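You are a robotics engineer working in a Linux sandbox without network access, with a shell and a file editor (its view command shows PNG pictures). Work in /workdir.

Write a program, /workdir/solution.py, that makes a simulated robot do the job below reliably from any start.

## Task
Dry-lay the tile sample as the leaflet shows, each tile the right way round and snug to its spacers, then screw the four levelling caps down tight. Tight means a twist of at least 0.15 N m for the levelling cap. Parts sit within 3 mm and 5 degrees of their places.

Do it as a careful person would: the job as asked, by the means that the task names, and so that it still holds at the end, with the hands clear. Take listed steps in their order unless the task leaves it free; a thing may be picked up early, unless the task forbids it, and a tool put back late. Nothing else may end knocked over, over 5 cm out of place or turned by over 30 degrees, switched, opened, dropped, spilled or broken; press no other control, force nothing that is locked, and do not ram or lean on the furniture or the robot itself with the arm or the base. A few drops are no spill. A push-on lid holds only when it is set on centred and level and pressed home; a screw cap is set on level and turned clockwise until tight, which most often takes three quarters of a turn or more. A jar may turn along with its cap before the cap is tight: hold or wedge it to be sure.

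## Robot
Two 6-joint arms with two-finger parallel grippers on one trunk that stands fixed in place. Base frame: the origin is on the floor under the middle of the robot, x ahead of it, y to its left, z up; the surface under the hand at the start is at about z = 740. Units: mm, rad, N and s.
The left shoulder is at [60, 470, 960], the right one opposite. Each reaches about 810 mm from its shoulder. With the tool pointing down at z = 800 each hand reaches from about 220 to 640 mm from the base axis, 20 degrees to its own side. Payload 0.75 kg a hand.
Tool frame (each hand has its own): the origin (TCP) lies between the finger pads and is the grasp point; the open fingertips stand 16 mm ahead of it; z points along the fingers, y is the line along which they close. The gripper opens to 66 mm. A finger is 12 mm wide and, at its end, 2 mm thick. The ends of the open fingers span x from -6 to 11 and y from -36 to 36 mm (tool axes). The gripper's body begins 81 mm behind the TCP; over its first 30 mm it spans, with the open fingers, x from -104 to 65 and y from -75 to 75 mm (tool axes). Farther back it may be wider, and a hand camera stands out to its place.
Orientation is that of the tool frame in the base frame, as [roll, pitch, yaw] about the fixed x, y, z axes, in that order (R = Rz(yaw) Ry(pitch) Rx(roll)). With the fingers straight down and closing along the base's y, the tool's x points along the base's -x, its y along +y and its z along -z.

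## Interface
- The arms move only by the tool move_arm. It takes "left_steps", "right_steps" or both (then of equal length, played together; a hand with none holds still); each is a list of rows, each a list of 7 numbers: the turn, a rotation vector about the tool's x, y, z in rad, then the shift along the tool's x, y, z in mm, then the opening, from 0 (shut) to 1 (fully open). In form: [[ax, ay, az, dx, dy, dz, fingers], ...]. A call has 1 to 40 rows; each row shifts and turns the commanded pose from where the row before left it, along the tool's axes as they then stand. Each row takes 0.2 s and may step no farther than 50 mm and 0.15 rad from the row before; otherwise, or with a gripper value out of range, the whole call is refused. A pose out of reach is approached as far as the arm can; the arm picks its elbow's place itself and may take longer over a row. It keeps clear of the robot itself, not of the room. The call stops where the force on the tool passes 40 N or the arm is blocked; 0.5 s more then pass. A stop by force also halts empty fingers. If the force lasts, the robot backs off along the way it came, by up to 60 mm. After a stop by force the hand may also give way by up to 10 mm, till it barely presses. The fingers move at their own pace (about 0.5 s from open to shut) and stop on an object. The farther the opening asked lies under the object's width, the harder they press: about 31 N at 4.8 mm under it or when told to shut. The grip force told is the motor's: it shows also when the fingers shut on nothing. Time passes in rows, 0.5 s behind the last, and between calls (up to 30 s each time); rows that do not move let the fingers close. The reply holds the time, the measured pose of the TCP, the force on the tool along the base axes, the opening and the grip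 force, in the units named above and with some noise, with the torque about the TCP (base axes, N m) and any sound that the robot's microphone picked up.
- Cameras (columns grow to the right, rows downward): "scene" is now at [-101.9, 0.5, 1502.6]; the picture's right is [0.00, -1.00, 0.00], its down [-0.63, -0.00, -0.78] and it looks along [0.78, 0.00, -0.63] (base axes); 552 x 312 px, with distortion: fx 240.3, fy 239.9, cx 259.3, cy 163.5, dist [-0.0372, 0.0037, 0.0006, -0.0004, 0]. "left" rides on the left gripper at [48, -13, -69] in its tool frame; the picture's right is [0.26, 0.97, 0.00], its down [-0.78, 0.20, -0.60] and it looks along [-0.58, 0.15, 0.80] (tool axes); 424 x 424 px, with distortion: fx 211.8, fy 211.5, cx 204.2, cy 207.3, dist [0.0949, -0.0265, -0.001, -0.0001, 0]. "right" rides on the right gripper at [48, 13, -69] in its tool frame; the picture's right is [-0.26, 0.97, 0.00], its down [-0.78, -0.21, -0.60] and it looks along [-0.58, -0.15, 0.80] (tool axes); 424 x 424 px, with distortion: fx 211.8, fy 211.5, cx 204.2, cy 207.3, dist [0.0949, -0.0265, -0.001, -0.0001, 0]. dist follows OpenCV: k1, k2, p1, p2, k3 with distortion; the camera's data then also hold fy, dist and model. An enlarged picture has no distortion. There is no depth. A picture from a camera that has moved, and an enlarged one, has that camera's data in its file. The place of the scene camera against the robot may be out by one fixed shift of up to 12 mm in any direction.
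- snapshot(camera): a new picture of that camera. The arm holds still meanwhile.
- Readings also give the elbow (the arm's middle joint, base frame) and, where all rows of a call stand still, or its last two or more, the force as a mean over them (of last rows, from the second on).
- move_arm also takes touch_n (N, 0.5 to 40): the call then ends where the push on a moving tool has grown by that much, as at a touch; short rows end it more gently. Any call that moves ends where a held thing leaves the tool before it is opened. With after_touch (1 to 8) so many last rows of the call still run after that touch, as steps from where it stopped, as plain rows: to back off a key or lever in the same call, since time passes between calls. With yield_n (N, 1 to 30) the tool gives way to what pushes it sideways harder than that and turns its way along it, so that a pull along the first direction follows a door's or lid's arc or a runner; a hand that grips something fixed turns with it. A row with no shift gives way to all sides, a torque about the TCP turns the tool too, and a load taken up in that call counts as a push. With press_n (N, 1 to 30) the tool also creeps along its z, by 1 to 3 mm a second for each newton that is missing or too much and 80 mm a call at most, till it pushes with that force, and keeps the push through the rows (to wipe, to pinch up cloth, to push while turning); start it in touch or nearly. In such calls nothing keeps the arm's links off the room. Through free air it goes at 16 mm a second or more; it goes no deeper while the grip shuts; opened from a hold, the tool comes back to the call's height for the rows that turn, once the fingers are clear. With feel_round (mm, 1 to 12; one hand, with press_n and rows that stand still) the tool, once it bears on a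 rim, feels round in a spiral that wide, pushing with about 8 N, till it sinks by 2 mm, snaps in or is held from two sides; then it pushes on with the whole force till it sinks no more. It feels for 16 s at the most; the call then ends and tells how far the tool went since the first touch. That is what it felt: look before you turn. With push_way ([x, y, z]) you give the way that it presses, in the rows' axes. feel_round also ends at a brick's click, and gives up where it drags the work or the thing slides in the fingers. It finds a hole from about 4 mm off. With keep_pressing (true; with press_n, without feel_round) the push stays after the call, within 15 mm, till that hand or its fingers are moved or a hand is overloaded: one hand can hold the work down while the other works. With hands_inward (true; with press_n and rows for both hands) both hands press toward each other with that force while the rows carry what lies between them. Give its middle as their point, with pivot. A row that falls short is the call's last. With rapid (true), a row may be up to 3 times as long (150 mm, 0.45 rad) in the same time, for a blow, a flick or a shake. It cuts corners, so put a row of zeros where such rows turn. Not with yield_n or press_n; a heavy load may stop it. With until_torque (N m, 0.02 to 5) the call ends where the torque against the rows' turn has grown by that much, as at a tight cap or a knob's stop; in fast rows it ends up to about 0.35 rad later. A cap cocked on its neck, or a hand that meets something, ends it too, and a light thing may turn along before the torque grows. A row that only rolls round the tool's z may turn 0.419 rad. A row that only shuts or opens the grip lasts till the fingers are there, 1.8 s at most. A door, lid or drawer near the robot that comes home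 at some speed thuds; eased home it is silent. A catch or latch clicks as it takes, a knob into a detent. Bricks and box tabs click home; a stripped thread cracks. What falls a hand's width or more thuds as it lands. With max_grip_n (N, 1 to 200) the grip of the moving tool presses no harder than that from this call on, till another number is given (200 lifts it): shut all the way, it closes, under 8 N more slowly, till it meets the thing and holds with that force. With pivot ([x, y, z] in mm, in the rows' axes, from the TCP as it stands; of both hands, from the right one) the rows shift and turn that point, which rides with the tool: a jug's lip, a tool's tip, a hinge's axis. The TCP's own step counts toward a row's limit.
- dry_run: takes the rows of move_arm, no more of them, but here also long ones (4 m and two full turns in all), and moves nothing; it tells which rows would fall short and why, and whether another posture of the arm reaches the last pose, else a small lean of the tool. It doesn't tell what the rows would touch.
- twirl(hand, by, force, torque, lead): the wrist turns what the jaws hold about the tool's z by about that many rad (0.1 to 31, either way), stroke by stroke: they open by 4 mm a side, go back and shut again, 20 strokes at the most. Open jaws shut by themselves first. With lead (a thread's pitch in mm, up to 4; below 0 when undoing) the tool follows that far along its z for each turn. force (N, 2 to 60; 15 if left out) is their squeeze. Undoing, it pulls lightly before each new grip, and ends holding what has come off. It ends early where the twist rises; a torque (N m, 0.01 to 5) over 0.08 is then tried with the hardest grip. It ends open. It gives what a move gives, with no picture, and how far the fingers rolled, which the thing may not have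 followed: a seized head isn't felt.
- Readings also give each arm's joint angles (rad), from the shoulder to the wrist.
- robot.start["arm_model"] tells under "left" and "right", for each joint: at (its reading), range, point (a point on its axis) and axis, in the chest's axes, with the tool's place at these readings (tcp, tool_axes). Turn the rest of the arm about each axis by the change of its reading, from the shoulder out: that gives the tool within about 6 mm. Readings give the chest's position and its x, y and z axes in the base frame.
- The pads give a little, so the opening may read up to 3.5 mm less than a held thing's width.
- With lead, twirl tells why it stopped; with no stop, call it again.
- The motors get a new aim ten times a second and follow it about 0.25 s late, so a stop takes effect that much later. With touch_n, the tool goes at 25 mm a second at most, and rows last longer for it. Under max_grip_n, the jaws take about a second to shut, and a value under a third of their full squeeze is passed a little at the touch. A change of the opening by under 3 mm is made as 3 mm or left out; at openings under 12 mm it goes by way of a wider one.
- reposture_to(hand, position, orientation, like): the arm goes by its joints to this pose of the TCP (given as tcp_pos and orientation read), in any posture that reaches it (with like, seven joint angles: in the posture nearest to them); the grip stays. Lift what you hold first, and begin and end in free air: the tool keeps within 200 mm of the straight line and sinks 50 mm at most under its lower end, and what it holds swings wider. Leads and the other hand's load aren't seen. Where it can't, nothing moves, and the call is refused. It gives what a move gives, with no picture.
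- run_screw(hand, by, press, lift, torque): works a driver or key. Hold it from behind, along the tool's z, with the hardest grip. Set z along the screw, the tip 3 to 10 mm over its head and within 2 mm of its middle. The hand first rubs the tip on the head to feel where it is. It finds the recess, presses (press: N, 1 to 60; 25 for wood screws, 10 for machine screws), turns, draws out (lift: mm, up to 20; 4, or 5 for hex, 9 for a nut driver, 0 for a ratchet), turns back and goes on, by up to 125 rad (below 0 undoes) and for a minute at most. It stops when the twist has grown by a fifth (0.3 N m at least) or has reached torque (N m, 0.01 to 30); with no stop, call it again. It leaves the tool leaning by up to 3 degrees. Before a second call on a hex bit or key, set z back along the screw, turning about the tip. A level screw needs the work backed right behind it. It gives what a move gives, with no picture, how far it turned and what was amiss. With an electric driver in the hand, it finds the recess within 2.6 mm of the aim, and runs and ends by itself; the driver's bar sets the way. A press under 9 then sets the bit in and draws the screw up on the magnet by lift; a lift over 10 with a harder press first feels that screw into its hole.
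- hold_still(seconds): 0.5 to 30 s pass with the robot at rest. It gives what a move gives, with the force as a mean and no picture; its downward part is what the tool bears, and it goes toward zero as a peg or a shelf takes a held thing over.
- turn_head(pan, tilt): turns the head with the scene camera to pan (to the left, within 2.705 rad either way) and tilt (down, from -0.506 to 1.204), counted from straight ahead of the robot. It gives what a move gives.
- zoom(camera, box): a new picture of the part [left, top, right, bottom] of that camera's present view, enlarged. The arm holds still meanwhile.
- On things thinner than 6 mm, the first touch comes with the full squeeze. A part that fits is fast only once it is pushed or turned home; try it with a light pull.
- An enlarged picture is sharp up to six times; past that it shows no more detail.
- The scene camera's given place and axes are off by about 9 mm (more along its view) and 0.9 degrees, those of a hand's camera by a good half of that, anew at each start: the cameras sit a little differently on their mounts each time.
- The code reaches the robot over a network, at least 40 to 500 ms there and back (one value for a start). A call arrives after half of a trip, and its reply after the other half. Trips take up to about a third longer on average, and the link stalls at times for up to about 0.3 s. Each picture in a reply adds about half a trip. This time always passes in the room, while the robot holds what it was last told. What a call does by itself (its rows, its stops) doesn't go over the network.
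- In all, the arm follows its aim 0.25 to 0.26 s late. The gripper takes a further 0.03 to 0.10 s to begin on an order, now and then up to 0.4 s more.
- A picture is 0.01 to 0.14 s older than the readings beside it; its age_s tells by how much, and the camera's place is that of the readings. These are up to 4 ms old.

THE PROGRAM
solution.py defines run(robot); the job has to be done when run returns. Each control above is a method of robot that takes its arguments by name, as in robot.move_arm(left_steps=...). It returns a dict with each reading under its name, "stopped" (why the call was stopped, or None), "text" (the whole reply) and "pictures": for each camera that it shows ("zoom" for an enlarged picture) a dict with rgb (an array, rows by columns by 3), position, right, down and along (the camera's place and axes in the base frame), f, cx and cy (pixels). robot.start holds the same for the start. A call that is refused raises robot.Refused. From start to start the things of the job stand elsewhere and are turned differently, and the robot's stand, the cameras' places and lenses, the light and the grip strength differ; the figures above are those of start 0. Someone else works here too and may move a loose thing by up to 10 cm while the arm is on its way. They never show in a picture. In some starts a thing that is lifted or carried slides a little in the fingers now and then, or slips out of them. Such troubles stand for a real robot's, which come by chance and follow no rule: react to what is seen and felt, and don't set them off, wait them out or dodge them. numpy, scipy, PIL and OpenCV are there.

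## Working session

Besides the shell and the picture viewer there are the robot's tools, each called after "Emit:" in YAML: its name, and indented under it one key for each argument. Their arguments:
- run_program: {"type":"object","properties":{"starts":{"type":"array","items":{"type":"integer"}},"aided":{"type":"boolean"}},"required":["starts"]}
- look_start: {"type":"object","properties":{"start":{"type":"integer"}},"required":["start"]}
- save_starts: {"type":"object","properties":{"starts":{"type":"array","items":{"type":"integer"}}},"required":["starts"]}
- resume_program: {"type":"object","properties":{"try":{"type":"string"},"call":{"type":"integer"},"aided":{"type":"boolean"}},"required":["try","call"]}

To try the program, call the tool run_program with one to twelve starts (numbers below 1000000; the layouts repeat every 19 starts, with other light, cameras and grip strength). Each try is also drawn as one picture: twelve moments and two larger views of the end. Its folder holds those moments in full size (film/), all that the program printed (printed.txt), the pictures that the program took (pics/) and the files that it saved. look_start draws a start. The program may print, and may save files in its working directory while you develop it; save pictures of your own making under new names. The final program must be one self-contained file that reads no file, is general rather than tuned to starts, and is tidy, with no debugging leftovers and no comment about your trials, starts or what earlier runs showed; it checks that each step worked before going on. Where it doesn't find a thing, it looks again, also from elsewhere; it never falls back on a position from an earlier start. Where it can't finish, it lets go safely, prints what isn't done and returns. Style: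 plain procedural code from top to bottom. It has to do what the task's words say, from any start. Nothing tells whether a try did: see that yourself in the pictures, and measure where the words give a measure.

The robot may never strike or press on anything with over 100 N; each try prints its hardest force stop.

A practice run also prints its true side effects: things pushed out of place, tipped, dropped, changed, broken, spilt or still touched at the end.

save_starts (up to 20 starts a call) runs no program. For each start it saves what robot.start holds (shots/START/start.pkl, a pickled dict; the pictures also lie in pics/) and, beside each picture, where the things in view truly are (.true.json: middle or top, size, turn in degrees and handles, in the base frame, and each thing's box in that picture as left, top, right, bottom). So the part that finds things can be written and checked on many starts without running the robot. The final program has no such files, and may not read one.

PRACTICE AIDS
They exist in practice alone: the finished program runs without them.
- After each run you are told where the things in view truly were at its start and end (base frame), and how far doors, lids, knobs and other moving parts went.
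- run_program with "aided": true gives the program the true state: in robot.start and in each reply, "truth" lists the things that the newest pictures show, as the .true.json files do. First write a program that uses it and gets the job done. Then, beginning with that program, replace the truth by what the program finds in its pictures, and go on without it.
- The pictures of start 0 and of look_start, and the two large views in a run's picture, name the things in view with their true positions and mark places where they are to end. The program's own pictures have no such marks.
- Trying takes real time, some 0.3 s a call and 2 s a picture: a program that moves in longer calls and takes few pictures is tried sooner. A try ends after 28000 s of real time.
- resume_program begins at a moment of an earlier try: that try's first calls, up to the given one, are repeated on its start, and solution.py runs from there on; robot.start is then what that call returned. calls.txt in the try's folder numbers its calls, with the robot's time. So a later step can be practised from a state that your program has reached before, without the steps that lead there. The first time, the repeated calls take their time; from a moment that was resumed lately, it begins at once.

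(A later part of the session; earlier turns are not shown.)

```bash
cd /workdir && ls && wc -l src/*.py && cat build.sh final.sh && cat src/f_carry.py
```

```text
build.sh
dev
final.sh
final_a.py
kd.pkl
list.py
m1.png
m2.png
pics
q1.py
runs
shots
solution.py
src
src_v1
src_v2
src_v3
src_v4
src_v5
src_v6
src_v7
start0
t.png
t1.png
t2.png
t3.png
  158 src/a_geom.py
  284 src/b_vision.py
  326 src/c_arm.py
  358 src/d_look.py
  259 src/e_plan.py
   90 src/f_carry.py
  188 src/g_slide.py
  108 src/h_cap.py
  110 src/z_main.py
 1881 total
#!/bin/bash
# build.sh [main.py] : dev build
cd /workdir; cat src/[a-z]_*.py dev/devhead.py $1 > solution.py; python3 -c "import ast;ast.parse(open('solution.py').read())"
#!/bin/bash
# the finished program: the sources without their development lines
cd /workdir; cat src/[a-z]_*.py | grep -v '#DEV' > solution.py
python3 - <<'P'
import ast,re,collections
s=open('/workdir/solution.py').read(); t=ast.parse(s)
names=collections.Counter(re.findall(r'[A-Za-z_]\w*',s))
top=[n.name for n in t.body if isinstance(n,(ast.FunctionDef,ast.ClassDef))]+[x.id for n in t.body if isinstance(n,ast.Assign) for g in n.targets for x in ast.walk(g) if isinstance(x,ast.Name)]
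print('unused top:',[n for n in top if names[n]<2])
for f in t.body:
    if isinstance(f,ast.FunctionDef):
        st={x.id for x in ast.walk(f) if isinstance(x,ast.Name) and isinstance(x.ctx,ast.Store)}|{a.arg for a in f.args.args}
        ld={x.id for x in ast.walk(f) if isinstance(x,ast.Name) and isinstance(x.ctx,ast.Load)}
        if st-ld-{'_'}: print('unused in',f.name,st-ld-{'_'})
        import builtins
        allargs={a.arg for x in ast.walk(f) if isinstance(x,(ast.FunctionDef,ast.Lambda)) for a in x.args.args}|{x.name for x in ast.walk(f) if isinstance(x,(ast.FunctionDef,ast.ExceptHandler))}
        imp={(a.asname or a.name) for n in t.body if isinstance(n,(ast.Import,ast.ImportFrom)) for a in n.names}
        und=ld-st-allargs-set(top)-imp-set(dir(builtins))
        if und: print('undefined in',f.name,und)
print(len(s.splitlines()),'lines; longest',sorted(len(l) for l in s.splitlines())[-5:],'over 120:',sum(len(l)>120 for l in s.splitlines()))
P


# ---------------------------------------------------------------- taking and leaving parts

def holds(arm, kind):
    """Whether the shut fingers stand as wide as the part."""
    return arm["opening"] == 0 and -3.5 < arm["width"] - 2 * (CAP_RADIUS if kind == "cap" else TILE_HALF) < 1.5


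def work_with(job, arm):
    for other in job["arms"].values():
        if other is not arm:
            park(job, other)


def rise(arm, height):
    """Lifts the hand straight up, by at least about that much."""
    goal = shift(0, 0, height) @ true_pose(arm)
    go_to(arm, goal, 8, still=1)
    if miss_of(arm, goal)[2] > 4:
        settle(arm, goal, 8, 4, 4 * DEG, tries=3)


def take(job, arm, part, grip, start):
    """Looks at a part from above, takes it and lifts it."""
    kind = part["kind"]
    work_with(job, arm)
    arm["opening"] = OPEN_TO_TAKE[kind]
    travel(job, arm, shift(0, 0, 45) @ start @ inv(grip), still=3)
    doubt, tilt = (10, 0.15) if part["askew"] else (5, 0.02)
    seen = look_at(job, arm, kind, start, doubt, tilt)
    if seen is None or norm(seen[:2, 3] - start[:2, 3]) > 1.8 * doubt or abs(offset_of(start, seen)[2]) > 8 * DEG:
        job["unconfirmed"].append(start[:3, 3])
        raise Trouble("the %s is no longer where it was seen" % kind)
    part["pose"] = seen if tilt_of(seen) > 4 * DEG else levelled(seen)
    G = part["pose"] @ inv(grip)
    above = part["pose"] @ shift(0, 0, height_of(kind) + 2) @ inv(grip)
    go_to(arm, above, 8)
    settle(arm, above, 1.2, 3.0, 1.2 * DEG)
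    go_to(arm, G, 5)
    if abs(miss_of(arm, G)[2]) > 6:
        raise Trouble("the fingers did not get down beside the %s" % kind)
    settle(arm, G, 1.5, 1.2, 1.2 * DEG, tries=4)
    set_fingers(arm, 0, 4)
    if not holds(arm, kind):
        raise Trouble("the fingers missed the %s" % kind)
    part["in_tool"] = inv(true_pose(arm)) @ part["pose"]
    part["in_tool"][1, 3] = 0
    part["from"] = shift(0, 0, TILE_HALF * np.sin(tilt_of(part["pose"]))) @ levelled(part["pose"])
    part["grip"], part["place"], arm["held"] = grip, None, part
    rise(arm, 18)


def check_hold(arm):
    """Measures how the held part sits in the fingers now."""
    part = arm["held"]
    M = true_pose(arm) @ part["in_tool"]
    pic, camera = hand_picture(arm, apply(M, (0, 0, -CAP_HEIGHT / 2)) if part["kind"] == "cap" else None, 45)
    seen = measure(pic, camera, part["kind"], M, 4, 0.06)
    if not holds(arm, part["kind"]):
        raise Trouble("the %s slipped out of the fingers" % part["kind"])
    if seen is not None:
        part["in_tool"] = inv(true_pose(arm)) @ seen


def let_go(arm, pose_left):
    """Opens the fingers a little and lifts them off the part."""
    part = arm["held"]
    set_fingers(arm, OPEN_TO_LEAVE[part["kind"]], 2)
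    part["pose"], arm["held"] = pose_left, None
    rise(arm, height_of(part["kind"]) + 10)


def put_down(job, arm, grip, goal):
    """Sets the held part down at a pose on the board or the table."""
    part = arm["held"]
    kind, ground = part["kind"], goal[2, 3] - height_of(part["kind"])
    G = goal @ inv(grip)
    balls = np.vstack([moved_balls(G, hand_balls(arm["hand"], FULL_OPEN)), moved_balls(goal, part_balls(kind))])
    lift = shift(0, 0, max(14, rise_needed(balls, around(job, part, goal), 7, 6)))
    travel(job, arm, lift @ G, still=3)
    check_hold(arm)
    held = levelled(G @ part["in_tool"])
    G = goal @ inv(flat(*held[:3, 3], yaw_of(goal)) if kind == "cap" else held) @ G
    G[2, 3] += max(-2.0, ground + 0.5 - apply(G, [LOW_TIP, HIGH_TIP])[:, 2].min())
    settle(arm, lift @ G, 1.2, 3.0, 0.7 * DEG)
    if follow(arm, straight(true_pose(arm), G, 4), 2) or miss_of(arm, G)[2] < -6:
        raise Trouble("the %s did not get down" % kind)
    settle(arm, G, 3.0, 2.6, 1.5 * DEG, tries=2)
    let_go(arm, flat(*(true_pose(arm) @ part["in_tool"])[:2, 3], goal[2, 3], yaw_of(goal)))
```

```bash
cd /workdir && cat src/z_main.py && cat src/e_plan.py
```

```text
# ---------------------------------------------------------------- the job

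PLACE_NAMES = {"edge": "laying the %s edge tile", "corner": "laying the %s corner tile", "cap": "tightening the %s cap"}
SIDES = ("far left", "near left", "near right", "far right"), ("far", "left", "near", "right")
ATTEMPTS, ROUNDS, LOOSEST = 12, 90, 1.9


def places(job):
    """All places in the leaflet's order; of each kind the far ones first."""
    return [(kind, k) for kind in KINDS
            for k in sorted(range(4), key=lambda k: -round((place_of(job, kind, k)[0, 3] - job["board"][0, 3]) / 25))]


def is_done(job, kind, k):
    """Whether the last survey shows a place done; a tile that has passed once is judged more leniently."""
    part = part_at(job, kind, k)
    if part is None:
        return False
    if kind == "cap":
        return k in job["tight"] and cap_gap(part["pose"]) < 1.5
    slack = LOOSEST if (kind, k) in job["passed"] else min(LOOSEST, 0.85 + 0.15 * job["attempts"][kind, k])
    return snugness(offset_of(place_of(job, kind, k), part["pose"])) < slack


def tidy(job, part):
    """Lays a part that has fallen askew flat on the table."""
    arm, grip, start, goal = plan_tidying(job, part)
    take(job, arm, part, grip, start)
    put_down(job, arm, grip, goal)


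def work_on(job, kind, k):
    part = part_at(job, kind, k)
    if part is None:
        part, arm, grip, start, goal, arrives = plan_move(job, kind, k)
        take(job, arm, part, grip, start)
        (put_on_post if arrives and kind == "cap" else put_down)(job, arm, grip, goal)
        if not arrives:
            return
        part["place"] = k
        save_job(job, "down_%s%d_%d" % (kind, k, job["attempts"][kind, k]))  #DEV
    (screw_down if kind == "cap" else slide_home)(job, part)


def free_hands(job):
    """After a mishap: puts back what is still held, opens the fingers and lifts them."""
    for arm in job["arms"].values():
        part = arm["held"]
        set_fingers(arm, arm["opening"], 2)
        if part is not None and holds(arm, part["kind"]):
            with contextlib.suppress(Trouble):
                rise(arm, 15)
                put_down(job, arm, part["grip"], part["from"])
        arm["held"] = None
        set_fingers(arm, max(arm["opening"], arm["width"] + 8))
        if true_pose(arm)[2, 3] < FACE_Z + 100:
            with contextlib.suppress(Trouble):
                rise(arm, 35)


def set_up(job):
    for arm in job["arms"].values():
        follow(arm, swing(arm["hand"], arm["read"], parking(arm["hand"])))
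    find_board(job)
    survey(job)
    for arm in job["arms"].values():
        calibrate(job, arm)
        park(job, arm)


def lay_sample(job):
    """Looks at the table and works on the first place that is not done; no step is begun before the last is done."""
    for _ in range(ROUNDS):
        try:
            survey(job)
            save_job(job, "cycle%d" % sum(job["attempts"].values()))  #DEV
            job["passed"] = {place for place in places(job) if is_done(job, *place)}
            askew = [part for part in job["parts"] if part["askew"]]
            if askew and job["attempts"]["tidying"] < ATTEMPTS:
                job["attempts"]["tidying"] += 1
                note("WORK ('tidy', 0)")  #DEV
                tidy(job, max(askew, key=lambda part: part["pose"][2, 3]))
                continue
            undone = [place for place in places(job) if place not in job["passed"]]
            due = [place for place in undone if place[0] == undone[0][0] and job["attempts"][place] < ATTEMPTS]
            if not due:
                return
            job["attempts"][due[0]] += 1
            note("WORK", due[0], job["attempts"][due[0]])  #DEV
            work_on(job, *due[0])
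        except Trouble as trouble:
            print("Trying anew: %s." % trouble)
            free_hands(job)


def run(robot):
    job = {"robot": robot, "arms": {hand: new_arm(robot, hand) for hand in SIDE}, "parts": [], "unconfirmed": [],
           "attempts": collections.Counter(), "passed": set(), "tight": set()}
    try:
        set_up(job)
        lay_sample(job)
    except (Trouble, robot.Refused) as trouble:
        print("Giving up: %s." % trouble)
        free_hands(job)
    undone = [PLACE_NAMES[kind] % SIDES[kind == "edge"][k]
              for kind in KINDS for k in range(4) if (kind, k) not in job["passed"]]
    print("Not done: %s." % ", ".join(undone) if undone else "All eight tiles are laid and all four caps are tight.")
    note("passed", dict(job["attempts"]))  #DEV


# ---------------------------------------------------------------- planning

GRIP = np.array([4.4, 0.0, 9.0])
LOW_TIP, HIGH_TIP = TIP + (TIP_HALF_WIDTH, 0, 0), TIP - (TIP_HALF_WIDTH, 0, 0)
LEANS = (6, 15, 23, 30, 35, 40)
RELAY_COST = 20.0
OPEN_TO_TAKE = {"edge": FULL_OPEN, "corner": FULL_OPEN, "cap": 54.0}
OPEN_TO_LEAVE = {"edge": 63.0, "corner": 63.0, "cap": 46.0}


def grip_of(kind, turn, lean, along, raised):
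    """A part's pose in the tool's frame when it is held by its sides."""
    G = tool_at(along * rot_z(turn)[:, 0], leaning(turn, lean), GRIP)
    G[2, 3] += (11.0 if kind == "cap" else 3.5) + raised - height_of(kind) - apply(G, [LOW_TIP, HIGH_TIP])[:, 2].min()
    return inv(G)


def grips_for(kind):
    """All grips on a part, each with its cost."""
    if kind == "cap":
        choices = [0], LEANS + (45, 50), (0, -4), (0, 4.5)
    else:
        choices = range(4), LEANS, (0, -16, 16), (0, 4)
    return [(8 * (lean / 40) ** 4 + min(abs(along), 4) + 1.5 * raised,
             grip_of(kind, k * QUARTER, lean * DEG, along, raised))
            for k, lean, along, raised in itertools.product(*choices)]


def strain(arm, G):
    """How awkward a tool pose is for an arm; infinite where it is out of reach."""
    if not can_reach(arm, G):
        return np.inf
    q = joints_to_read(arm, G) / DEG
    return (max(0, q[1] - 60) / 3 + 2 * max(0, q[1] - 66) + max(0, 40 - q[2]) / 4
            + (q[3] / 50) ** 2 + max(0, abs(q[4] - 62) - 30) / 5 + (q[5] / 90) ** 2)


def hand_cost(job, arm, G, opening, prisms):
    """The strain of a tool pose, and more where the hand has little room or comes near the leaflet behind the board."""
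    cost = strain(arm, G)
    if cost < np.inf:
        balls = moved_balls(G, hand_balls(arm["hand"], opening))
        room = clearance(balls, prisms)
        cost += np.inf if room < 2 else 3 * max(0, 6 - room)
        cost += max(0, (balls[:, 0] + balls[:, 3]).max() - job["board"][0, 3] - BOARD_HALF - 10) / 3
    return cost


def around(job, part, M):
    """What stands in the way of a part at pose M."""
    return obstacles(job, part, M[2, 3] - height_of(part["kind"]) - TILE_HALF * np.sin(tilt_of(M)))


def way_to_hold(job, arm, part, M, grip, opening):
    """The cost of holding a part at M with a grip, and the part's pose; a cap may be held from any side."""
    poses = [M] if part["kind"] != "cap" else [
        M @ flat(0, 0, 0, bearing(arm["hand"], M[:3, 3]) + turn * DEG - yaw_of(M)) for turn in range(-90, 91, 15)]
    prisms = around(job, part, M)
    return min(((hand_cost(job, arm, P @ inv(grip), opening, prisms), P) for P in poses), key=lambda way: way[0])


def landings(job, kind, k):
    """Free poses on the board from which a tile can be slid to its place, cheapest first."""
    place = place_of(job, kind, k)
    prisms = obstacles(job, above=BOARD_Z)
    if kind == "corner":
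        outs = (4.5, 8, 11, 15, 20, 26, 33, 40, 46)
        offsets = [(x, y, yaw, 0.6 * np.hypot(x, y) + 1.5 * abs(yaw))
                   for x, y, yaw in itertools.product(outs, outs, (0, -8, 8, -16, 16, -24, 24))]
    else:
        outs = (11, 13, 15, 18, 21, 26, 33, 40, 46)
        offsets = [(x, side * y, -side * yaw, 0.35 * np.hypot(x, y) + 6 * (y > 12) + yaw - 2.5)
                   for x, y, yaw, side in itertools.product(outs, range(3, 100, 6), (2.5, 7, 12, 17, 22), (-1, 1))]
    found = []
    for x, y, yaw, cost in offsets:
        M = place @ flat(x, y, 0, yaw * DEG)
        balls = moved_balls(M, part_balls(kind))
        if clearance(balls, prisms) > 2.9 and balls[:, 0].max() < job["board"][0, 3] + BOARD_HALF + 4:
            found.append((cost, M))
    return sorted(found, key=lambda landing: landing[0])


def tile_endings(job, kind, k):
    """The good ways to set a tile down by its place: cost, arm, grip and pose."""
    prisms = obstacles(job, above=BOARD_Z)
    spots = landings(job, kind, k)
    endings = []
    for arm in job["arms"].values():
        for grip_cost, grip in grips_for(kind):
            best, to_tool = (np.inf, None), inv(grip)
            for cost, M in spots:
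                if cost > best[0]:
                    break
                cost += hand_cost(job, arm, M @ to_tool, OPEN_TO_LEAVE[kind], prisms)
                if cost < best[0]:
                    best = (cost, M)
            if best[0] < np.inf:
                endings.append((grip_cost + best[0], arm, grip, best[1]))
    return sorted(endings, key=lambda ending: ending[0])


def stroke_for(job, arm, cap, top, grip):
    """The widest range of headings, from high to low, through which a hand can turn a cap; with its cost."""
    prisms = obstacles(job, cap)
    prisms = prisms[np.hypot(prisms[:, 0] - top[0], prisms[:, 1] - top[1]) > CAP_RADIUS]
    headings = bearing(arm["hand"], top) + np.arange(60, -61, -5) * DEG
    costs = [hand_cost(job, arm, flat(*top, heading) @ inv(grip), OPEN_TO_LEAVE["cap"], prisms) for heading in headings]
    strokes = [(np.mean(costs[i:j + 1]) + 240 / (j - i), headings[i], headings[j])
               for i in range(len(headings)) for j in range(i + 4, min(i + 19, len(headings)))]
    return min(strokes, key=lambda stroke: stroke[0])


def cap_endings(job, k, cap=None):
    """The good ways to put a cap on a post: cost, arm, grip and pose."""
    top = place_of(job, "cap", k)[:3, 3]
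    endings = []
    for arm in job["arms"].values():
        for grip_cost, grip in grips_for("cap"):
            cost, first, last = stroke_for(job, arm, cap, top, grip)
            if cost < np.inf:
                endings.append((grip_cost + cost, arm, grip, flat(*top, (first + last) / 2)))
    return sorted(endings, key=lambda ending: ending[0])


def free_spots(job, part):
    """Places on the table with room for a part, nearest to it first."""
    board = job["board"]
    prisms = obstacles(job, part, TABLE_Z)
    if part["askew"]:
        prisms = np.vstack([prisms, prism(part["pose"], 0, 0, 2.5 * TILE_HALF)])
    spots = [apply(board, (x, y, TABLE_Z + height_of(part["kind"]) - FACE_Z))
             for x in range(-170, 101, 30) for y in range(-360, 361, 30)]
    need = FLANGE_RADIUS + 12 if part["kind"] == "cap" else TILE_HALF + 8
    spots = [spot for spot in spots if distances(np.r_[spot, 0][None], prisms)[0].min() > need]
    return sorted(spots, key=lambda spot: norm(spot - part["pose"][:3, 3]))


def takings(job, part):
    """The ways to take a part where it lies, cheapest first: cost, arm, grip and pose."""
    ways = []
    for arm in job["arms"].values():
        for grip_cost, grip in grips_for(part["kind"]):
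            cost, M = way_to_hold(job, arm, part, part["pose"], grip, OPEN_TO_TAKE[part["kind"]])
            if cost < np.inf:
                ways.append((grip_cost + cost, arm, grip, M))
    return sorted(ways, key=lambda way: way[0])


def plan_relay(job, part, endings):
    """The cheapest move that lays a part on the table so that one of the endings can take it from there."""
    kind, best = part["kind"], (np.inf,)
    firsts = takings(job, part)
    good = 0
    for spot in free_spots(job, part) if firsts else []:
        before = best[0]
        prisms = around(job, part, shift(*spot))
        for yaw in [0] if kind == "cap" else np.arange(0, 360, 15) * DEG + yaw_of(job["board"]):
            M = flat(*spot, yaw)
            if clearance(moved_balls(M, part_balls(kind)), prisms) < 8:
                continue
            then = min(cost + 1.5 * way_to_hold(job, arm, part, M, grip, OPEN_TO_TAKE[kind] + 4)[0]
                       for cost, arm, grip, _ in endings)
            for cost, arm, grip, start in firsts:
                if then + cost >= best[0]:
                    break
                more, goal = way_to_hold(job, arm, part, M, grip, OPEN_TO_TAKE[kind])
                if then + cost + more < best[0]:
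                    best = (then + cost + more, part, arm, grip, start, goal)
        good += before < np.inf
        if good > 8:
            break
    return best


def plan_tidying(job, part):
    """The move that lays a part that lies askew on the table: arm, grip, its pose now and after."""
    kind, spots, best = part["kind"], free_spots(job, part)[:12], (np.inf,)
    for cost, arm, grip, start in takings(job, part)[:8]:
        for spot, yaw in itertools.product(spots, np.arange(0, 360, 360 if kind == "cap" else 30) * DEG):
            more, goal = way_to_hold(job, arm, part, flat(*spot, yaw), grip, OPEN_TO_TAKE[kind])
            if cost + more < best[0] and clearance(moved_balls(goal, part_balls(kind)), around(job, part, goal)) > 8:
                best = (cost + more, arm, grip, start, goal)
    if best[0] == np.inf:
        raise Trouble("no hand can take the %s that lies askew" % kind)
    note("plan tidy", part["kind"], "cost %.1f" % best[0], best[1]["hand"], best[4][:2, 3])  #DEV
    return best[1:]


def plan_move(job, kind, k):
    """The next move of a loose part towards place k: part, arm, grip, its pose now and after, whether it arrives."""
    loose = [part for part in job["parts"] if part["kind"] == kind and part["place"] is None and not part["askew"]]
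    endings = cap_endings(job, k) if kind == "cap" else tile_endings(job, kind, k)
    if not loose or not endings:
        raise Trouble("no loose %s was found" % kind if endings else "its place is out of reach")
    best = (np.inf,)
    for part in loose:
        for cost, arm, grip, goal in endings:
            more, start = way_to_hold(job, arm, part, part["pose"], grip, OPEN_TO_TAKE[kind])
            if cost + more < best[0]:
                best = (cost + more, part, arm, grip, start, goal)
    arrives = True
    if best[0] > endings[0][0] + RELAY_COST + 10:
        endings = [ending for ending in endings if ending[0] < endings[0][0] + 15][:8]
        hands = {ending[1]["hand"] for ending in endings}
        for part in sorted(loose, key=lambda part: min(norm(part["pose"][:3, 3] - shoulder(hand)) for hand in hands)):
            relay = plan_relay(job, part, endings)
            if relay[0] + RELAY_COST < best[0]:
                best, arrives = (relay[0] + RELAY_COST, *relay[1:]), False
            if best[0] < endings[0][0] + RELAY_COST + 20:
                break
    if best[0] == np.inf:
        raise Trouble("no %s lies where a hand can take it" % kind)
    note("plan", kind, k, "cost %.1f of %.1f" % (best[0], endings[0][0]), best[2]["hand"], "arrives" if arrives else "relay", best[4][:2, 3])  #DEV
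    return (*best[1:], arrives)


def press_cost(job, arm, G, opening, prisms):
    """Like the hand's cost; but a nearly stretched arm also controls its pressing badly."""
    stretch = norm(wrist_of(G) - arm["model"][12:15] - shoulder(arm["hand"]))
    return hand_cost(job, arm, G, opening, prisms) + max(0, stretch - 550) / 3


def rim_margin(grip, opening):
    """How far the pressing fingertips are inside the tile's rim."""
    tips = apply(inv(grip), [LOW_TIP + (0, side * (opening / 2 + 1), 0) for side in (-1, 1)])
    return TILE_HALF - abs(tips[:, :2]).max()


def plan_press(job, tile, path):
    """How to press two fingertips on a tile so as to slide it along as much of a path as can be: arm, opening, grip."""
    prisms = obstacles(job, tile, FACE_Z)
    M, choices = path[0], []
    for arm, lean, turn, opening, along, aside in itertools.product(
            job["arms"].values(), (23, 30, 35, 39, 42), (0, -6, 6, -12, 12, -20, 20, -30, 30),
            (56, 50, 43, 36, 28, 20, 13), (0, -8, -16, -23), (0, -6, 6, -12, 12)):
        heading = bearing(arm["hand"], M[:3, 3]) + turn * DEG
        grip = inv(tool_at(M[:3, 3] + rot_z(heading) @ (along, aside, 0), leaning(heading, lean * DEG), LOW_TIP)) @ M
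        if rim_margin(grip, opening) > 4.5:
            cost = ((lean - 32) / 8) ** 2 + abs(turn) / 6 + abs(50 - opening) / 2 + np.hypot(along, aside) / 1.5
            choices.append((cost, arm, opening, grip))
            INFO[id(grip)] = (lean, turn, opening, along, aside)  #DEV
    best = (np.inf,)
    for cost, arm, opening, grip in sorted(choices, key=lambda choice: choice[0]):
        worst = 0
        for done, P in enumerate(path):
            worst = max(worst, press_cost(job, arm, P @ inv(grip), opening, prisms))
            if cost + worst >= best[0]:
                break
            left = len(path) - 1 - done
            total = cost + worst + (15 + 7 * left) * (left > 0)
            if done >= min(2, len(path) - 1) and total < best[0]:
                best = (total, arm, opening, grip)
                chosen = INFO[id(grip)], left  #DEV
    if best[0] == np.inf:
        raise Trouble("no hand can reach the tile to slide it")
    note("press plan", best[1]["hand"], chosen, "cost %.1f" % best[0])  #DEV
    return best[1:]
```

```bash
cd /workdir && cat src/a_geom.py src/b_vision.py
```

```text
"""Dry-lays the tile sample and screws its four levelling caps down.

Lengths are in mm, angles in rad, poses are 4x4 matrices in the base frame.
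"""
import collections
import contextlib
import functools
import itertools

import cv2
import numpy as np
from numpy.linalg import inv, norm
from scipy.ndimage import gaussian_filter1d
from scipy.optimize import least_squares
from scipy.spatial.transform import Rotation

DEG = np.pi / 180
QUARTER = np.pi / 2
UP = np.array([0.0, 0.0, 1.0])

# The kit.
KINDS = ("edge", "corner", "cap")
TABLE_Z = 740.0
BOARD_HALF, BOARD_Z = 130.0, 752.0
TILE_HALF, TILE_THICK, PITCH = 29.0, 16.0, 61.0
FACE_Z = BOARD_Z + TILE_THICK
SPACER_ARM, POST_RADIUS, POST_TOP, THREAD_START, THREAD_PITCH = 12.5, 4.1, 23.0, 9.0, 3.0
CAP_HEIGHT, CAP_RADIUS, KNURL, FLANGE_RADIUS, FLANGE_HEIGHT, BORE_RADIUS = 28.0, 15.05, 0.8, 18.0, 5.9, 4.42

# The robot.
SIDE = {"left": -1, "right": 1}
UPPER_ARM, FOREARM, HAND, ELBOW_SET = 305.85, 300.0, 199.8, 0.196
WRIST_REACH = 599.0
FULL_OPEN = 66.0
TIP = np.array([4.4, 0.0, 15.0])
TIP_HALF_WIDTH = 5.0


# ---------------------------------------------------------------- geometry

def rot_x(a):
    c, s = np.cos(a), np.sin(a)
    return np.array([[1, 0, 0], [0, c, -s], [0, s, c]])


def rot_y(a):
    c, s = np.cos(a), np.sin(a)
    return np.array([[c, 0, s], [0, 1, 0], [-s, 0, c]])


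def rot_z(a):
    c, s = np.cos(a), np.sin(a)
    return np.array([[c, -s, 0], [s, c, 0], [0, 0, 1]])


def rotvec(R):
    return Rotation.from_matrix(R[:3, :3]).as_rotvec()


def pose(R=np.eye(3), p=(0, 0, 0)):
    M = np.eye(4)
    M[:3, :3], M[:3, 3] = R, p
    return M


def shift(x, y, z):
    return pose(p=(x, y, z))


def flat(x, y, z, yaw=0.0):
    return pose(rot_z(yaw), (x, y, z))


def nudge(v):
    """The pose of a shift v[:3] and a rotation vector v[3:6]."""
    return pose(cv2.Rodrigues(np.array(v[3:6], float))[0], v[:3])


def difference(A, B):
    """The nudge that takes A to B, in A's axes."""
    D = inv(A) @ B
    return np.r_[D[:3, 3], rotvec(D)]


def apply(M, P):
    return np.asarray(P, float) @ M[:3, :3].T + M[:3, 3]


def wrap(a):
    return (a + np.pi) % (2 * np.pi) - np.pi


def yaw_of(M):
    return np.arctan2(M[1, 0], M[0, 0])


def tilt_of(M):
    return np.arccos(np.clip(M[2, 2], -1, 1))


def leaning(heading, lean):
    """Tool axes with the fingers down, closing level, their tips leaning towards the heading."""
    return rot_z(heading) @ rot_y(-lean) @ np.diag([-1.0, 1.0, -1.0])


def heading_of(M):
    return np.arctan2(-M[0, 1], M[1, 1])


def tool_at(point, R, in_tool=TIP):
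    """The tool pose with axes R that puts a point of the tool at a point of the room."""
    return pose(R, np.asarray(point, float) - R @ in_tool)


# ---------------------------------------------------------------- arm kinematics

def shoulder(hand):
    return np.array([60.0, -470.0 * SIDE[hand], 960.0])


def bearing(hand, point):
    d = np.asarray(point)[:2] - shoulder(hand)[:2]
    return np.arctan2(d[1], d[0])


def forward(hand, q):
    s = SIDE[hand]
    upper = rot_z(s * q[0]) @ rot_y(q[1] + ELBOW_SET - QUARTER)
    fore = rot_z(s * q[0]) @ rot_y(q[1] + q[2] - QUARTER)
    tool = fore @ rot_x(s * q[3]) @ rot_y(q[4]) @ rot_x(s * q[5])
    p = shoulder(hand) + UPPER_ARM * upper[:, 0] + FOREARM * fore[:, 0] + HAND * tool[:, 0]
    return pose(tool @ rot_y(QUARTER), p)


def wrist_of(M):
    return M[:3, 3] - HAND * M[:3, 2]


def joints_for(hand, M):
    s = SIDE[hand]
    w = wrist_of(M) - shoulder(hand)
    d = norm(w)
    bend = np.arccos(np.clip((d * d - UPPER_ARM ** 2 - FOREARM ** 2) / (2 * UPPER_ARM * FOREARM), -1, 1))
    rise = np.arcsin(w[2] / d) + np.arctan2(FOREARM * np.sin(bend), UPPER_ARM + FOREARM * np.cos(bend))
    waist, lift, elbow = np.arctan2(w[1], w[0]), QUARTER - ELBOW_SET - rise, bend + ELBOW_SET
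    W = (rot_z(waist) @ rot_y(lift + elbow - QUARTER)).T @ M[:3, :3] @ rot_y(-QUARTER)
    return np.array([s * waist, lift, elbow, s * np.arctan2(W[1, 0], -W[2, 0]),
                     np.arccos(np.clip(W[0, 0], -1, 1)), s * np.arctan2(W[0, 1], W[0, 2])])


def jacobian(hand, q, in_tool=TIP):
    """How a point of the tool shifts and the tool turns with each joint, in base axes."""
    M = forward(hand, q)
    columns = []
    for step in np.eye(6) * 1e-5:
        N = forward(hand, q + step)
        columns.append(np.r_[apply(N, in_tool) - apply(M, in_tool), rotvec(N[:3, :3] @ M[:3, :3].T)])
    return np.array(columns).T / 1e-5

# ---------------------------------------------------------------- what the parts look like

COLOURS = {"teal": (62, 104, 98), "cream": (212, 188, 156), "yellow": (215, 155, 52), "red": (166, 79, 54),
           "board": (150, 158, 130), "screw": (48, 46, 42), "wood": (140, 108, 78), "side": (70, 76, 58),
           "tile side": (66, 60, 48), "cap": (195, 48, 42), "cap side": (115, 24, 20), "bore": (50, 12, 10)}
RINGS = ((74.0, "teal", "cream"), (78.25, "cream", "teal"), (83.25, "teal", "cream"))
STARS = ((70.25, 18.08, "cream", "teal"), (60.2, 14.15, "yellow", "cream"))
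FANS = ((13.2, "teal", "cream"), (20.28, "cream", "red"), (34.27, "red", "cream"))
DOT_RADIUS, SCREW_AT, SCREW_RADIUS = 13.17, 118.3, 3.8
HOME = {"centre": (0, 0), "edge": (PITCH, 0), "corner": (PITCH, PITCH)}


def log_colour(rgb):
    return np.log(np.asarray(rgb, np.float32) + 8)


def marks(points, tangents, left, right):
    """Rows of point, tangent, log colour step from left to right, and whether only hue or only size of the step counts.

    No colour on the right stands for anything less red; the two sides of a cap's fold may be lit either way.
    """
    step = log_colour(COLOURS[right]) - log_colour(COLOURS[left]) if right else np.array([-0.6, 0.3, 0.3])
    n = len(points)
    return np.c_[points, tangents, np.tile(np.r_[step, right is None, right == "cap side"], (n, 1))]


def line_marks(a, b, left, right, n):
    a, b = np.array(a, float), np.array(b, float)
    return marks(a + (np.arange(n)[:, None] + 0.5) / n * (b - a), np.tile((b - a) / norm(b - a), (n, 1)), left, right)


def arc_marks(centre, radius, start, end, inside, outside, n):
    a = (start + (end - start) * (np.arange(n) + 0.5) / n) * DEG
    return marks(np.array(centre) + radius * np.c_[np.cos(a), np.sin(a), 0 * a],
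                 np.c_[-np.sin(a), np.cos(a), 0 * a], inside, outside)


def moved_marks(M, E):
    return np.c_[apply(M, E[:, :3]), E[:, 3:6] @ M[:3, :3].T, E[:, 6:]]


def star_marks(origin, start, end, n):
    rows = []
    for tip, notch, inside, outside in STARS:
        a, b = (np.array([x - origin, notch * (tip - x) / (tip - notch), 0])
                for x in (max(start, notch + 1.5), min(end, tip - 5)))
        rows += [line_marks(b, a, inside, outside, n), line_marks(a * (1, -1, 1), b * (1, -1, 1), inside, outside, n)]
    return rows


def board_marks():
    rim, low = BOARD_HALF, -TILE_THICK
    quarter = np.vstack(star_marks(0, 0, 27.5, 6) + [
        arc_marks((0, 0, 0), DOT_RADIUS, 0, 90, "red", "yellow", 8),
        arc_marks((SCREW_AT, SCREW_AT, low + 0.35), SCREW_RADIUS, 0, 360, "screw", "board", 10),
        line_marks((rim, 4 - rim, low), (rim, rim - 4, low), "board", "wood", 22),
        line_marks((rim, 4 - rim, low), (rim, rim - 4, low), "board", "side", 14)])
    return np.vstack([moved_marks(flat(0, 0, 0, k * QUARTER), quarter) for k in range(4)])


# A tile's frame is at the middle of its face; x points out of the pattern, for a corner tile y as well.
MARKS = {
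    "centre": board_marks(),
    "edge": np.vstack(star_marks(PITCH, 33.5, 99, 12)
                      + [arc_marks((-PITCH, 0, 0), r, -18.5, 18.5, a, b, 20) for r, a, b in RINGS]),
    "corner": np.vstack([arc_marks((-PITCH, -PITCH, 0), r, 27, 63, a, b, 18) for r, a, b in RINGS]
                        + [arc_marks((TILE_HALF, TILE_HALF, 0), r, 188, 262, a, b, int(0.7 * r)) for r, a, b in FANS]),
}


def cap_marks(seen_from):
    """Edges of a cap, whose frame is at the middle of its top, as seen from a point given in that frame."""
    low, ledge = -CAP_HEIGHT, FLANGE_HEIGHT - CAP_HEIGHT
    side = np.arccos(min(1.0, CAP_RADIUS / max(norm(seen_from[:2]), 1e-6)))
    near = min(side / DEG, 75.0)
    rows = [arc_marks((0, 0, 0), CAP_RADIUS, -near, near, "cap", "cap side", 20),
            arc_marks((0, 0, 0), CAP_RADIUS, 105, 255, "cap", None, 20),
            arc_marks((0, 0, 0), BORE_RADIUS, 0, 360, "bore", "cap", 16),
            arc_marks((0, 0, low), FLANGE_RADIUS, -near, near, "cap", None, 24),
            arc_marks((0, 0, ledge), FLANGE_RADIUS, -near, near, "cap", "cap side", 20)]
    x, y = CAP_RADIUS * np.cos(side), CAP_RADIUS * np.sin(side)
    rows += [line_marks((x, y, -12), (x, y, -1), "cap", None, 6), line_marks((x, -y, -1), (x, -y, -12), "cap", None, 6)]
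    return moved_marks(flat(0, 0, 0, np.arctan2(seen_from[1], seen_from[0])), np.vstack(rows))


def pattern(x, y):
    """The colours of the finished sample at points counted from its middle."""
    rgb = np.empty(x.shape + (3,), np.float32)
    rgb[:] = COLOURS["cream"]
    far, near = np.maximum(abs(x), abs(y)), np.minimum(abs(x), abs(y))
    for r, inside, _ in RINGS[::-1]:
        rgb[np.hypot(x, y) < r] = COLOURS[inside]
    for r, inside, _ in FANS[::-1]:
        rgb[np.hypot(far - PITCH - TILE_HALF, near - PITCH - TILE_HALF) < r] = COLOURS[inside]
    for tip, notch, inside, _ in STARS:
        rgb[near < notch * (tip - far) / (tip - notch)] = COLOURS[inside]
    rgb[np.hypot(x, y) < DOT_RADIUS] = COLOURS["red"]
    return rgb


def rim_marks(kind, seen_from):
    """The edges between a tile's face and those of its sides that are seen from a point given in its frame."""
    rim = TILE_HALF + 0.25
    side = line_marks((rim, 2 - rim, -0.35), (rim, rim - 2, -0.35), "cream", "tile side", 14)
    E = np.vstack([side[:0]] + [moved_marks(flat(0, 0, 0, k * QUARTER), side) for k in range(4)
                                if rot_z(k * QUARTER)[:, 0] @ seen_from > rim + 0.4 * seen_from[2]])
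    face = pattern(*(0.96 * E[:, :2] + HOME[kind]).T)
    E[:, 6:9] = log_colour(COLOURS["tile side"]) - log_colour(face)
    E[(face == COLOURS["teal"]).all(1), 6:10] = 0.56, -0.24, -0.32, True
    return E


# ---------------------------------------------------------------- measuring in pictures

def given_camera(pic):
    u, _, v = np.linalg.svd(np.c_[pic["right"], pic["down"], pic["along"]])
    return pose(u @ v, pic["position"])


def project(pic, P):
    """Pixels of points given in the camera's frame."""
    z = np.maximum(P[..., 2], 1e-3)
    x, y = P[..., 0] / z, P[..., 1] / z
    if pic.get("dist") is not None:
        k1, k2, p1, p2, k3 = pic["dist"]
        r2 = np.minimum(x * x + y * y, 3.0)
        g = 1 + r2 * (k1 + r2 * (k2 + r2 * k3))
        x, y = x * g + 2 * p1 * x * y + p2 * (r2 + 2 * x * x), y * g + p1 * (r2 + 2 * y * y) + 2 * p2 * x * y
    return np.stack([pic["cx"] + pic["f"] * x, pic["cy"] + pic.get("fy", pic["f"]) * y], -1)


def sample(pic, uv, border=cv2.BORDER_REPLICATE):
    uv = np.clip(uv, -1e4, 1e4).astype(np.float32)
    return cv2.remap(pic["rgb"].astype(np.float32), uv[..., 0], uv[..., 1], cv2.INTER_LINEAR, borderMode=border)


def in_sight(pic, P, uv):
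    """Which points, given in the camera's frame and as pixels, are in the picture and not behind a finger."""
    rows, columns = pic["rgb"].shape[:2]
    inside = (uv > 3).all(1) & (uv < (columns - 4, rows - 4)).all(1) & (P[:, 2] > 0.55 * norm(P, axis=1))
    if "hidden" in pic:
        u, v = np.round(uv[inside]).astype(int).T
        inside[inside] = pic["hidden"][v, u] == 0
    return inside


def find_edges(pic, M, E, reach):
    """Seeks each mark of a model at pose M (camera frame) across its edge; gives hit, pixel and normal."""
    P = apply(M, E[:, :3])
    uv = project(pic, P)
    t = project(pic, P + 0.1 * E[:, 3:6] @ M[:3, :3].T) - uv
    t /= norm(t, axis=1, keepdims=True) + 1e-12
    n = np.c_[-t[:, 1], t[:, 0]]
    s = np.arange(-2 * (int(reach) + 4), 2 * (int(reach) + 4) + 1) / 2
    across = uv[:, None] + s[None, :, None] * n[:, None]
    profile = sum(sample(pic, across + k * t[:, None]) for k in (-1, 0, 1)) / 3
    logs = log_colour(profile)
    step = np.zeros_like(logs)
    step[:, 3:-3] = logs[:, 6:] - logs[:, :-6]
    hue_only = E[:, 9] > 0
    step[hue_only] -= step[hue_only].mean(2, keepdims=True)
    size = norm(E[:, 6:9], axis=1)[:, None]
    along = (step * E[:, None, 6:9]).sum(2) / size
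    along = np.where(E[:, 10:11] > 0, abs(along), along)
    slope = norm(gaussian_filter1d(profile, 1.5, axis=1, order=1), axis=2)
    ok = np.zeros(slope.shape, bool)
    ok[:, 1:-1] = (slope[:, 1:-1] > slope[:, :-2]) & (slope[:, 1:-1] >= slope[:, 2:])
    ok &= (along > np.where(hue_only, 0.7, 0.82)[:, None] * norm(step, axis=2)) & (abs(s) <= reach)
    ok &= (along > 0.25 * size) & (along < 2.2 * size)
    i = np.arange(len(E))
    j = np.where(ok, np.minimum(along / size, 0.7) - 0.3 * abs(s) / reach, -9).argmax(1).clip(1, len(s) - 2)
    before, peak, after = slope[i, j - 1], slope[i, j], slope[i, j + 1]
    found = uv + (s[j] + 0.25 * (before - after) / np.minimum(before - 2 * peak + after, -1e-6))[:, None] * n
    return ok[i, j] & in_sight(pic, P, found), found, n


def fit_marks(pic, camera, M, E, spread, reaches):
    """Moves pose M, within its spread, till its marks lie on the picture's edges.

    Gives the pose, which marks were matched, and the pose's covariance.
    """
    spread = np.maximum(np.array(spread, float), 1e-6)
    seen = inv(camera) @ M
    x = np.zeros(6)

    def misses(x, points, found, n):
        return ((project(pic, apply(seen @ nudge(x * spread), points)) - found) * n).sum(1)

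    for reach in reaches:
        hit, found, n = find_edges(pic, seen @ nudge(x * spread), E, reach)
        data = E[hit, :3], found[hit], n[hit]
        for scale in (reach / 2, reach / 3, reach / 5, reach / 5):
            e = misses(x, *data)
            J = np.array([misses(x + d, *data) - e for d in np.eye(6) * 1e-3]).T / 1e-3
            w = 1 / (1 + (e / scale) ** 2) / 0.7 ** 2
            H = J.T @ (J * w[:, None]) + np.eye(6)
            x = x - np.linalg.solve(H, J.T @ (w * e) + x)
    hit[hit] = abs(misses(x, *data)) < 0.4 * reach
    return M @ nudge(x * spread), hit, inv(H) * np.outer(spread, spread)


def plan_view(pic, camera, middle, half, scale):
    """The picture as seen from above on the level of 'middle'; rows run along y, columns along x."""
    xs, ys = (middle[k] + scale * np.arange(-int(half[k] / scale), int(half[k] / scale) + 1) for k in (0, 1))
    X, Y = np.meshgrid(xs, ys)
    P = apply(inv(camera), np.dstack([X, Y, np.full(X.shape, middle[2])]))
    return xs, ys, sample(pic, project(pic, P), cv2.BORDER_CONSTANT)


def colour_features(rgb):
    logs = log_colour(rgb)
    return np.dstack([logs[..., 0] - logs[..., 1], logs[..., 1] - logs[..., 2], 0.6 * logs[..., 1]])


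def peaks(score, count, gap):
    score = score.copy()
    for _ in range(count):
        i, j = np.unravel_index(score.argmax(), score.shape)
        yield i, j, score[i, j]
        score[max(0, i - gap):i + gap + 1, max(0, j - gap):j + gap + 1] = -9


def tile_candidates(pic, camera, kind, middle, half, yaws, count, scale=1.5):
    """Likely poses of a tile, by matching its pattern in a plan view."""
    xs, ys, rgb = plan_view(pic, camera, middle, np.add(half, TILE_HALF), scale)
    features = colour_features(rgb)
    lit = rgb.max(2) > 38
    if not lit.any():
        return []
    features[~lit] = features[lit].mean(0)
    features = cv2.GaussianBlur(features, (0, 0), 1.2 / scale)
    k = int(24 / scale)
    X, Y = np.meshgrid(*[scale * np.arange(-k, k + 1)] * 2)
    scores = []
    for yaw in yaws:
        c, s = np.cos(yaw), np.sin(yaw)
        x, y = (np.clip(v, -TILE_HALF, TILE_HALF) for v in (c * X + s * Y, c * Y - s * X))
        template = cv2.GaussianBlur(colour_features(pattern(x + HOME[kind][0], y + HOME[kind][1])), (0, 0), 1.5 / scale)
        scores.append(cv2.matchTemplate(features, template, cv2.TM_CCOEFF_NORMED))
    scores = np.array(scores)
    return [flat(xs[j + k], ys[i + k], middle[2], yaws[scores[:, i, j].argmax()])
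            for i, j, value in peaks(scores.max(0), count, k) if value > 0.3]


def cap_candidates(pic, camera, middle, half, count):
    """Likely poses of upright caps, by matching their outline with what is deep red in a plan view."""
    xs, ys, rgb = plan_view(pic, camera, middle, np.add(half, 70), 1.0)
    red = (colour_features(rgb)[..., 0] > 0.95).astype(np.float32)
    poses = []
    _, labels, stats, centres = cv2.connectedComponentsWithStats(red.astype(np.uint8))
    for label in 1 + np.argsort(-stats[1:, 4])[:count]:
        if stats[label, 4] < 250:
            break
        ray = np.r_[centres[label] + (xs[0], ys[0]), middle[2]] - camera[:3, 3]
        foot = np.clip(ray[:2] * CAP_HEIGHT / (ray[2] - CAP_HEIGHT), -42, 42)
        X, Y = np.meshgrid(*[np.arange(-60.0, 61)] * 2)
        outline = np.hypot(X - foot[0], Y - foot[1]) < FLANGE_RADIUS - 1
        for t in np.linspace(0, 1, 8):
            outline |= np.hypot(X - t * foot[0], Y - t * foot[1]) < CAP_RADIUS
        score = cv2.filter2D((labels == label).astype(np.float32), -1, outline / np.float32(outline.sum()),
                             borderType=cv2.BORDER_CONSTANT)
        n = max(1, int(round(stats[label, 4] / outline.sum())))
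        poses += [flat(xs[j], ys[i], middle[2]) for i, j, _ in peaks(score, n, 28)]
    return poses


def marks_of(kind, M, camera):
    eye = apply(inv(M), camera[:3, 3])
    if kind == "cap":
        return cap_marks(eye)
    return np.vstack([MARKS[kind], rim_marks(kind, eye)]) if kind != "centre" and eye[2] < 80 else MARKS[kind]


def fit_part(pic, camera, kind, M, spread, reach_mm=6.0, least_in_sight=0.5):
    """Fits a tile, a cap or the board; gives the pose, the share of its visible marks matched and the covariance."""
    pixels_per_mm = pic["f"] / max(apply(inv(camera), M[:3, 3])[2], 30.0)
    reach = float(np.clip(reach_mm * pixels_per_mm, 3, 24))
    finest = max(2.0, KNURL * pixels_per_mm * (kind == "cap"))
    reaches = [r for r in (reach, reach / 2, reach / 4) if r > 1.25 * finest] + [1.25 * finest, finest]
    E = marks_of(kind, M, camera)
    M, hit, covariance = fit_marks(pic, camera, M, E, spread, reaches)
    P = apply(inv(camera) @ M, E[:, :3])
    return M, hit.sum() / max(in_sight(pic, P, project(pic, P)).sum(), least_in_sight * len(E)), covariance
```

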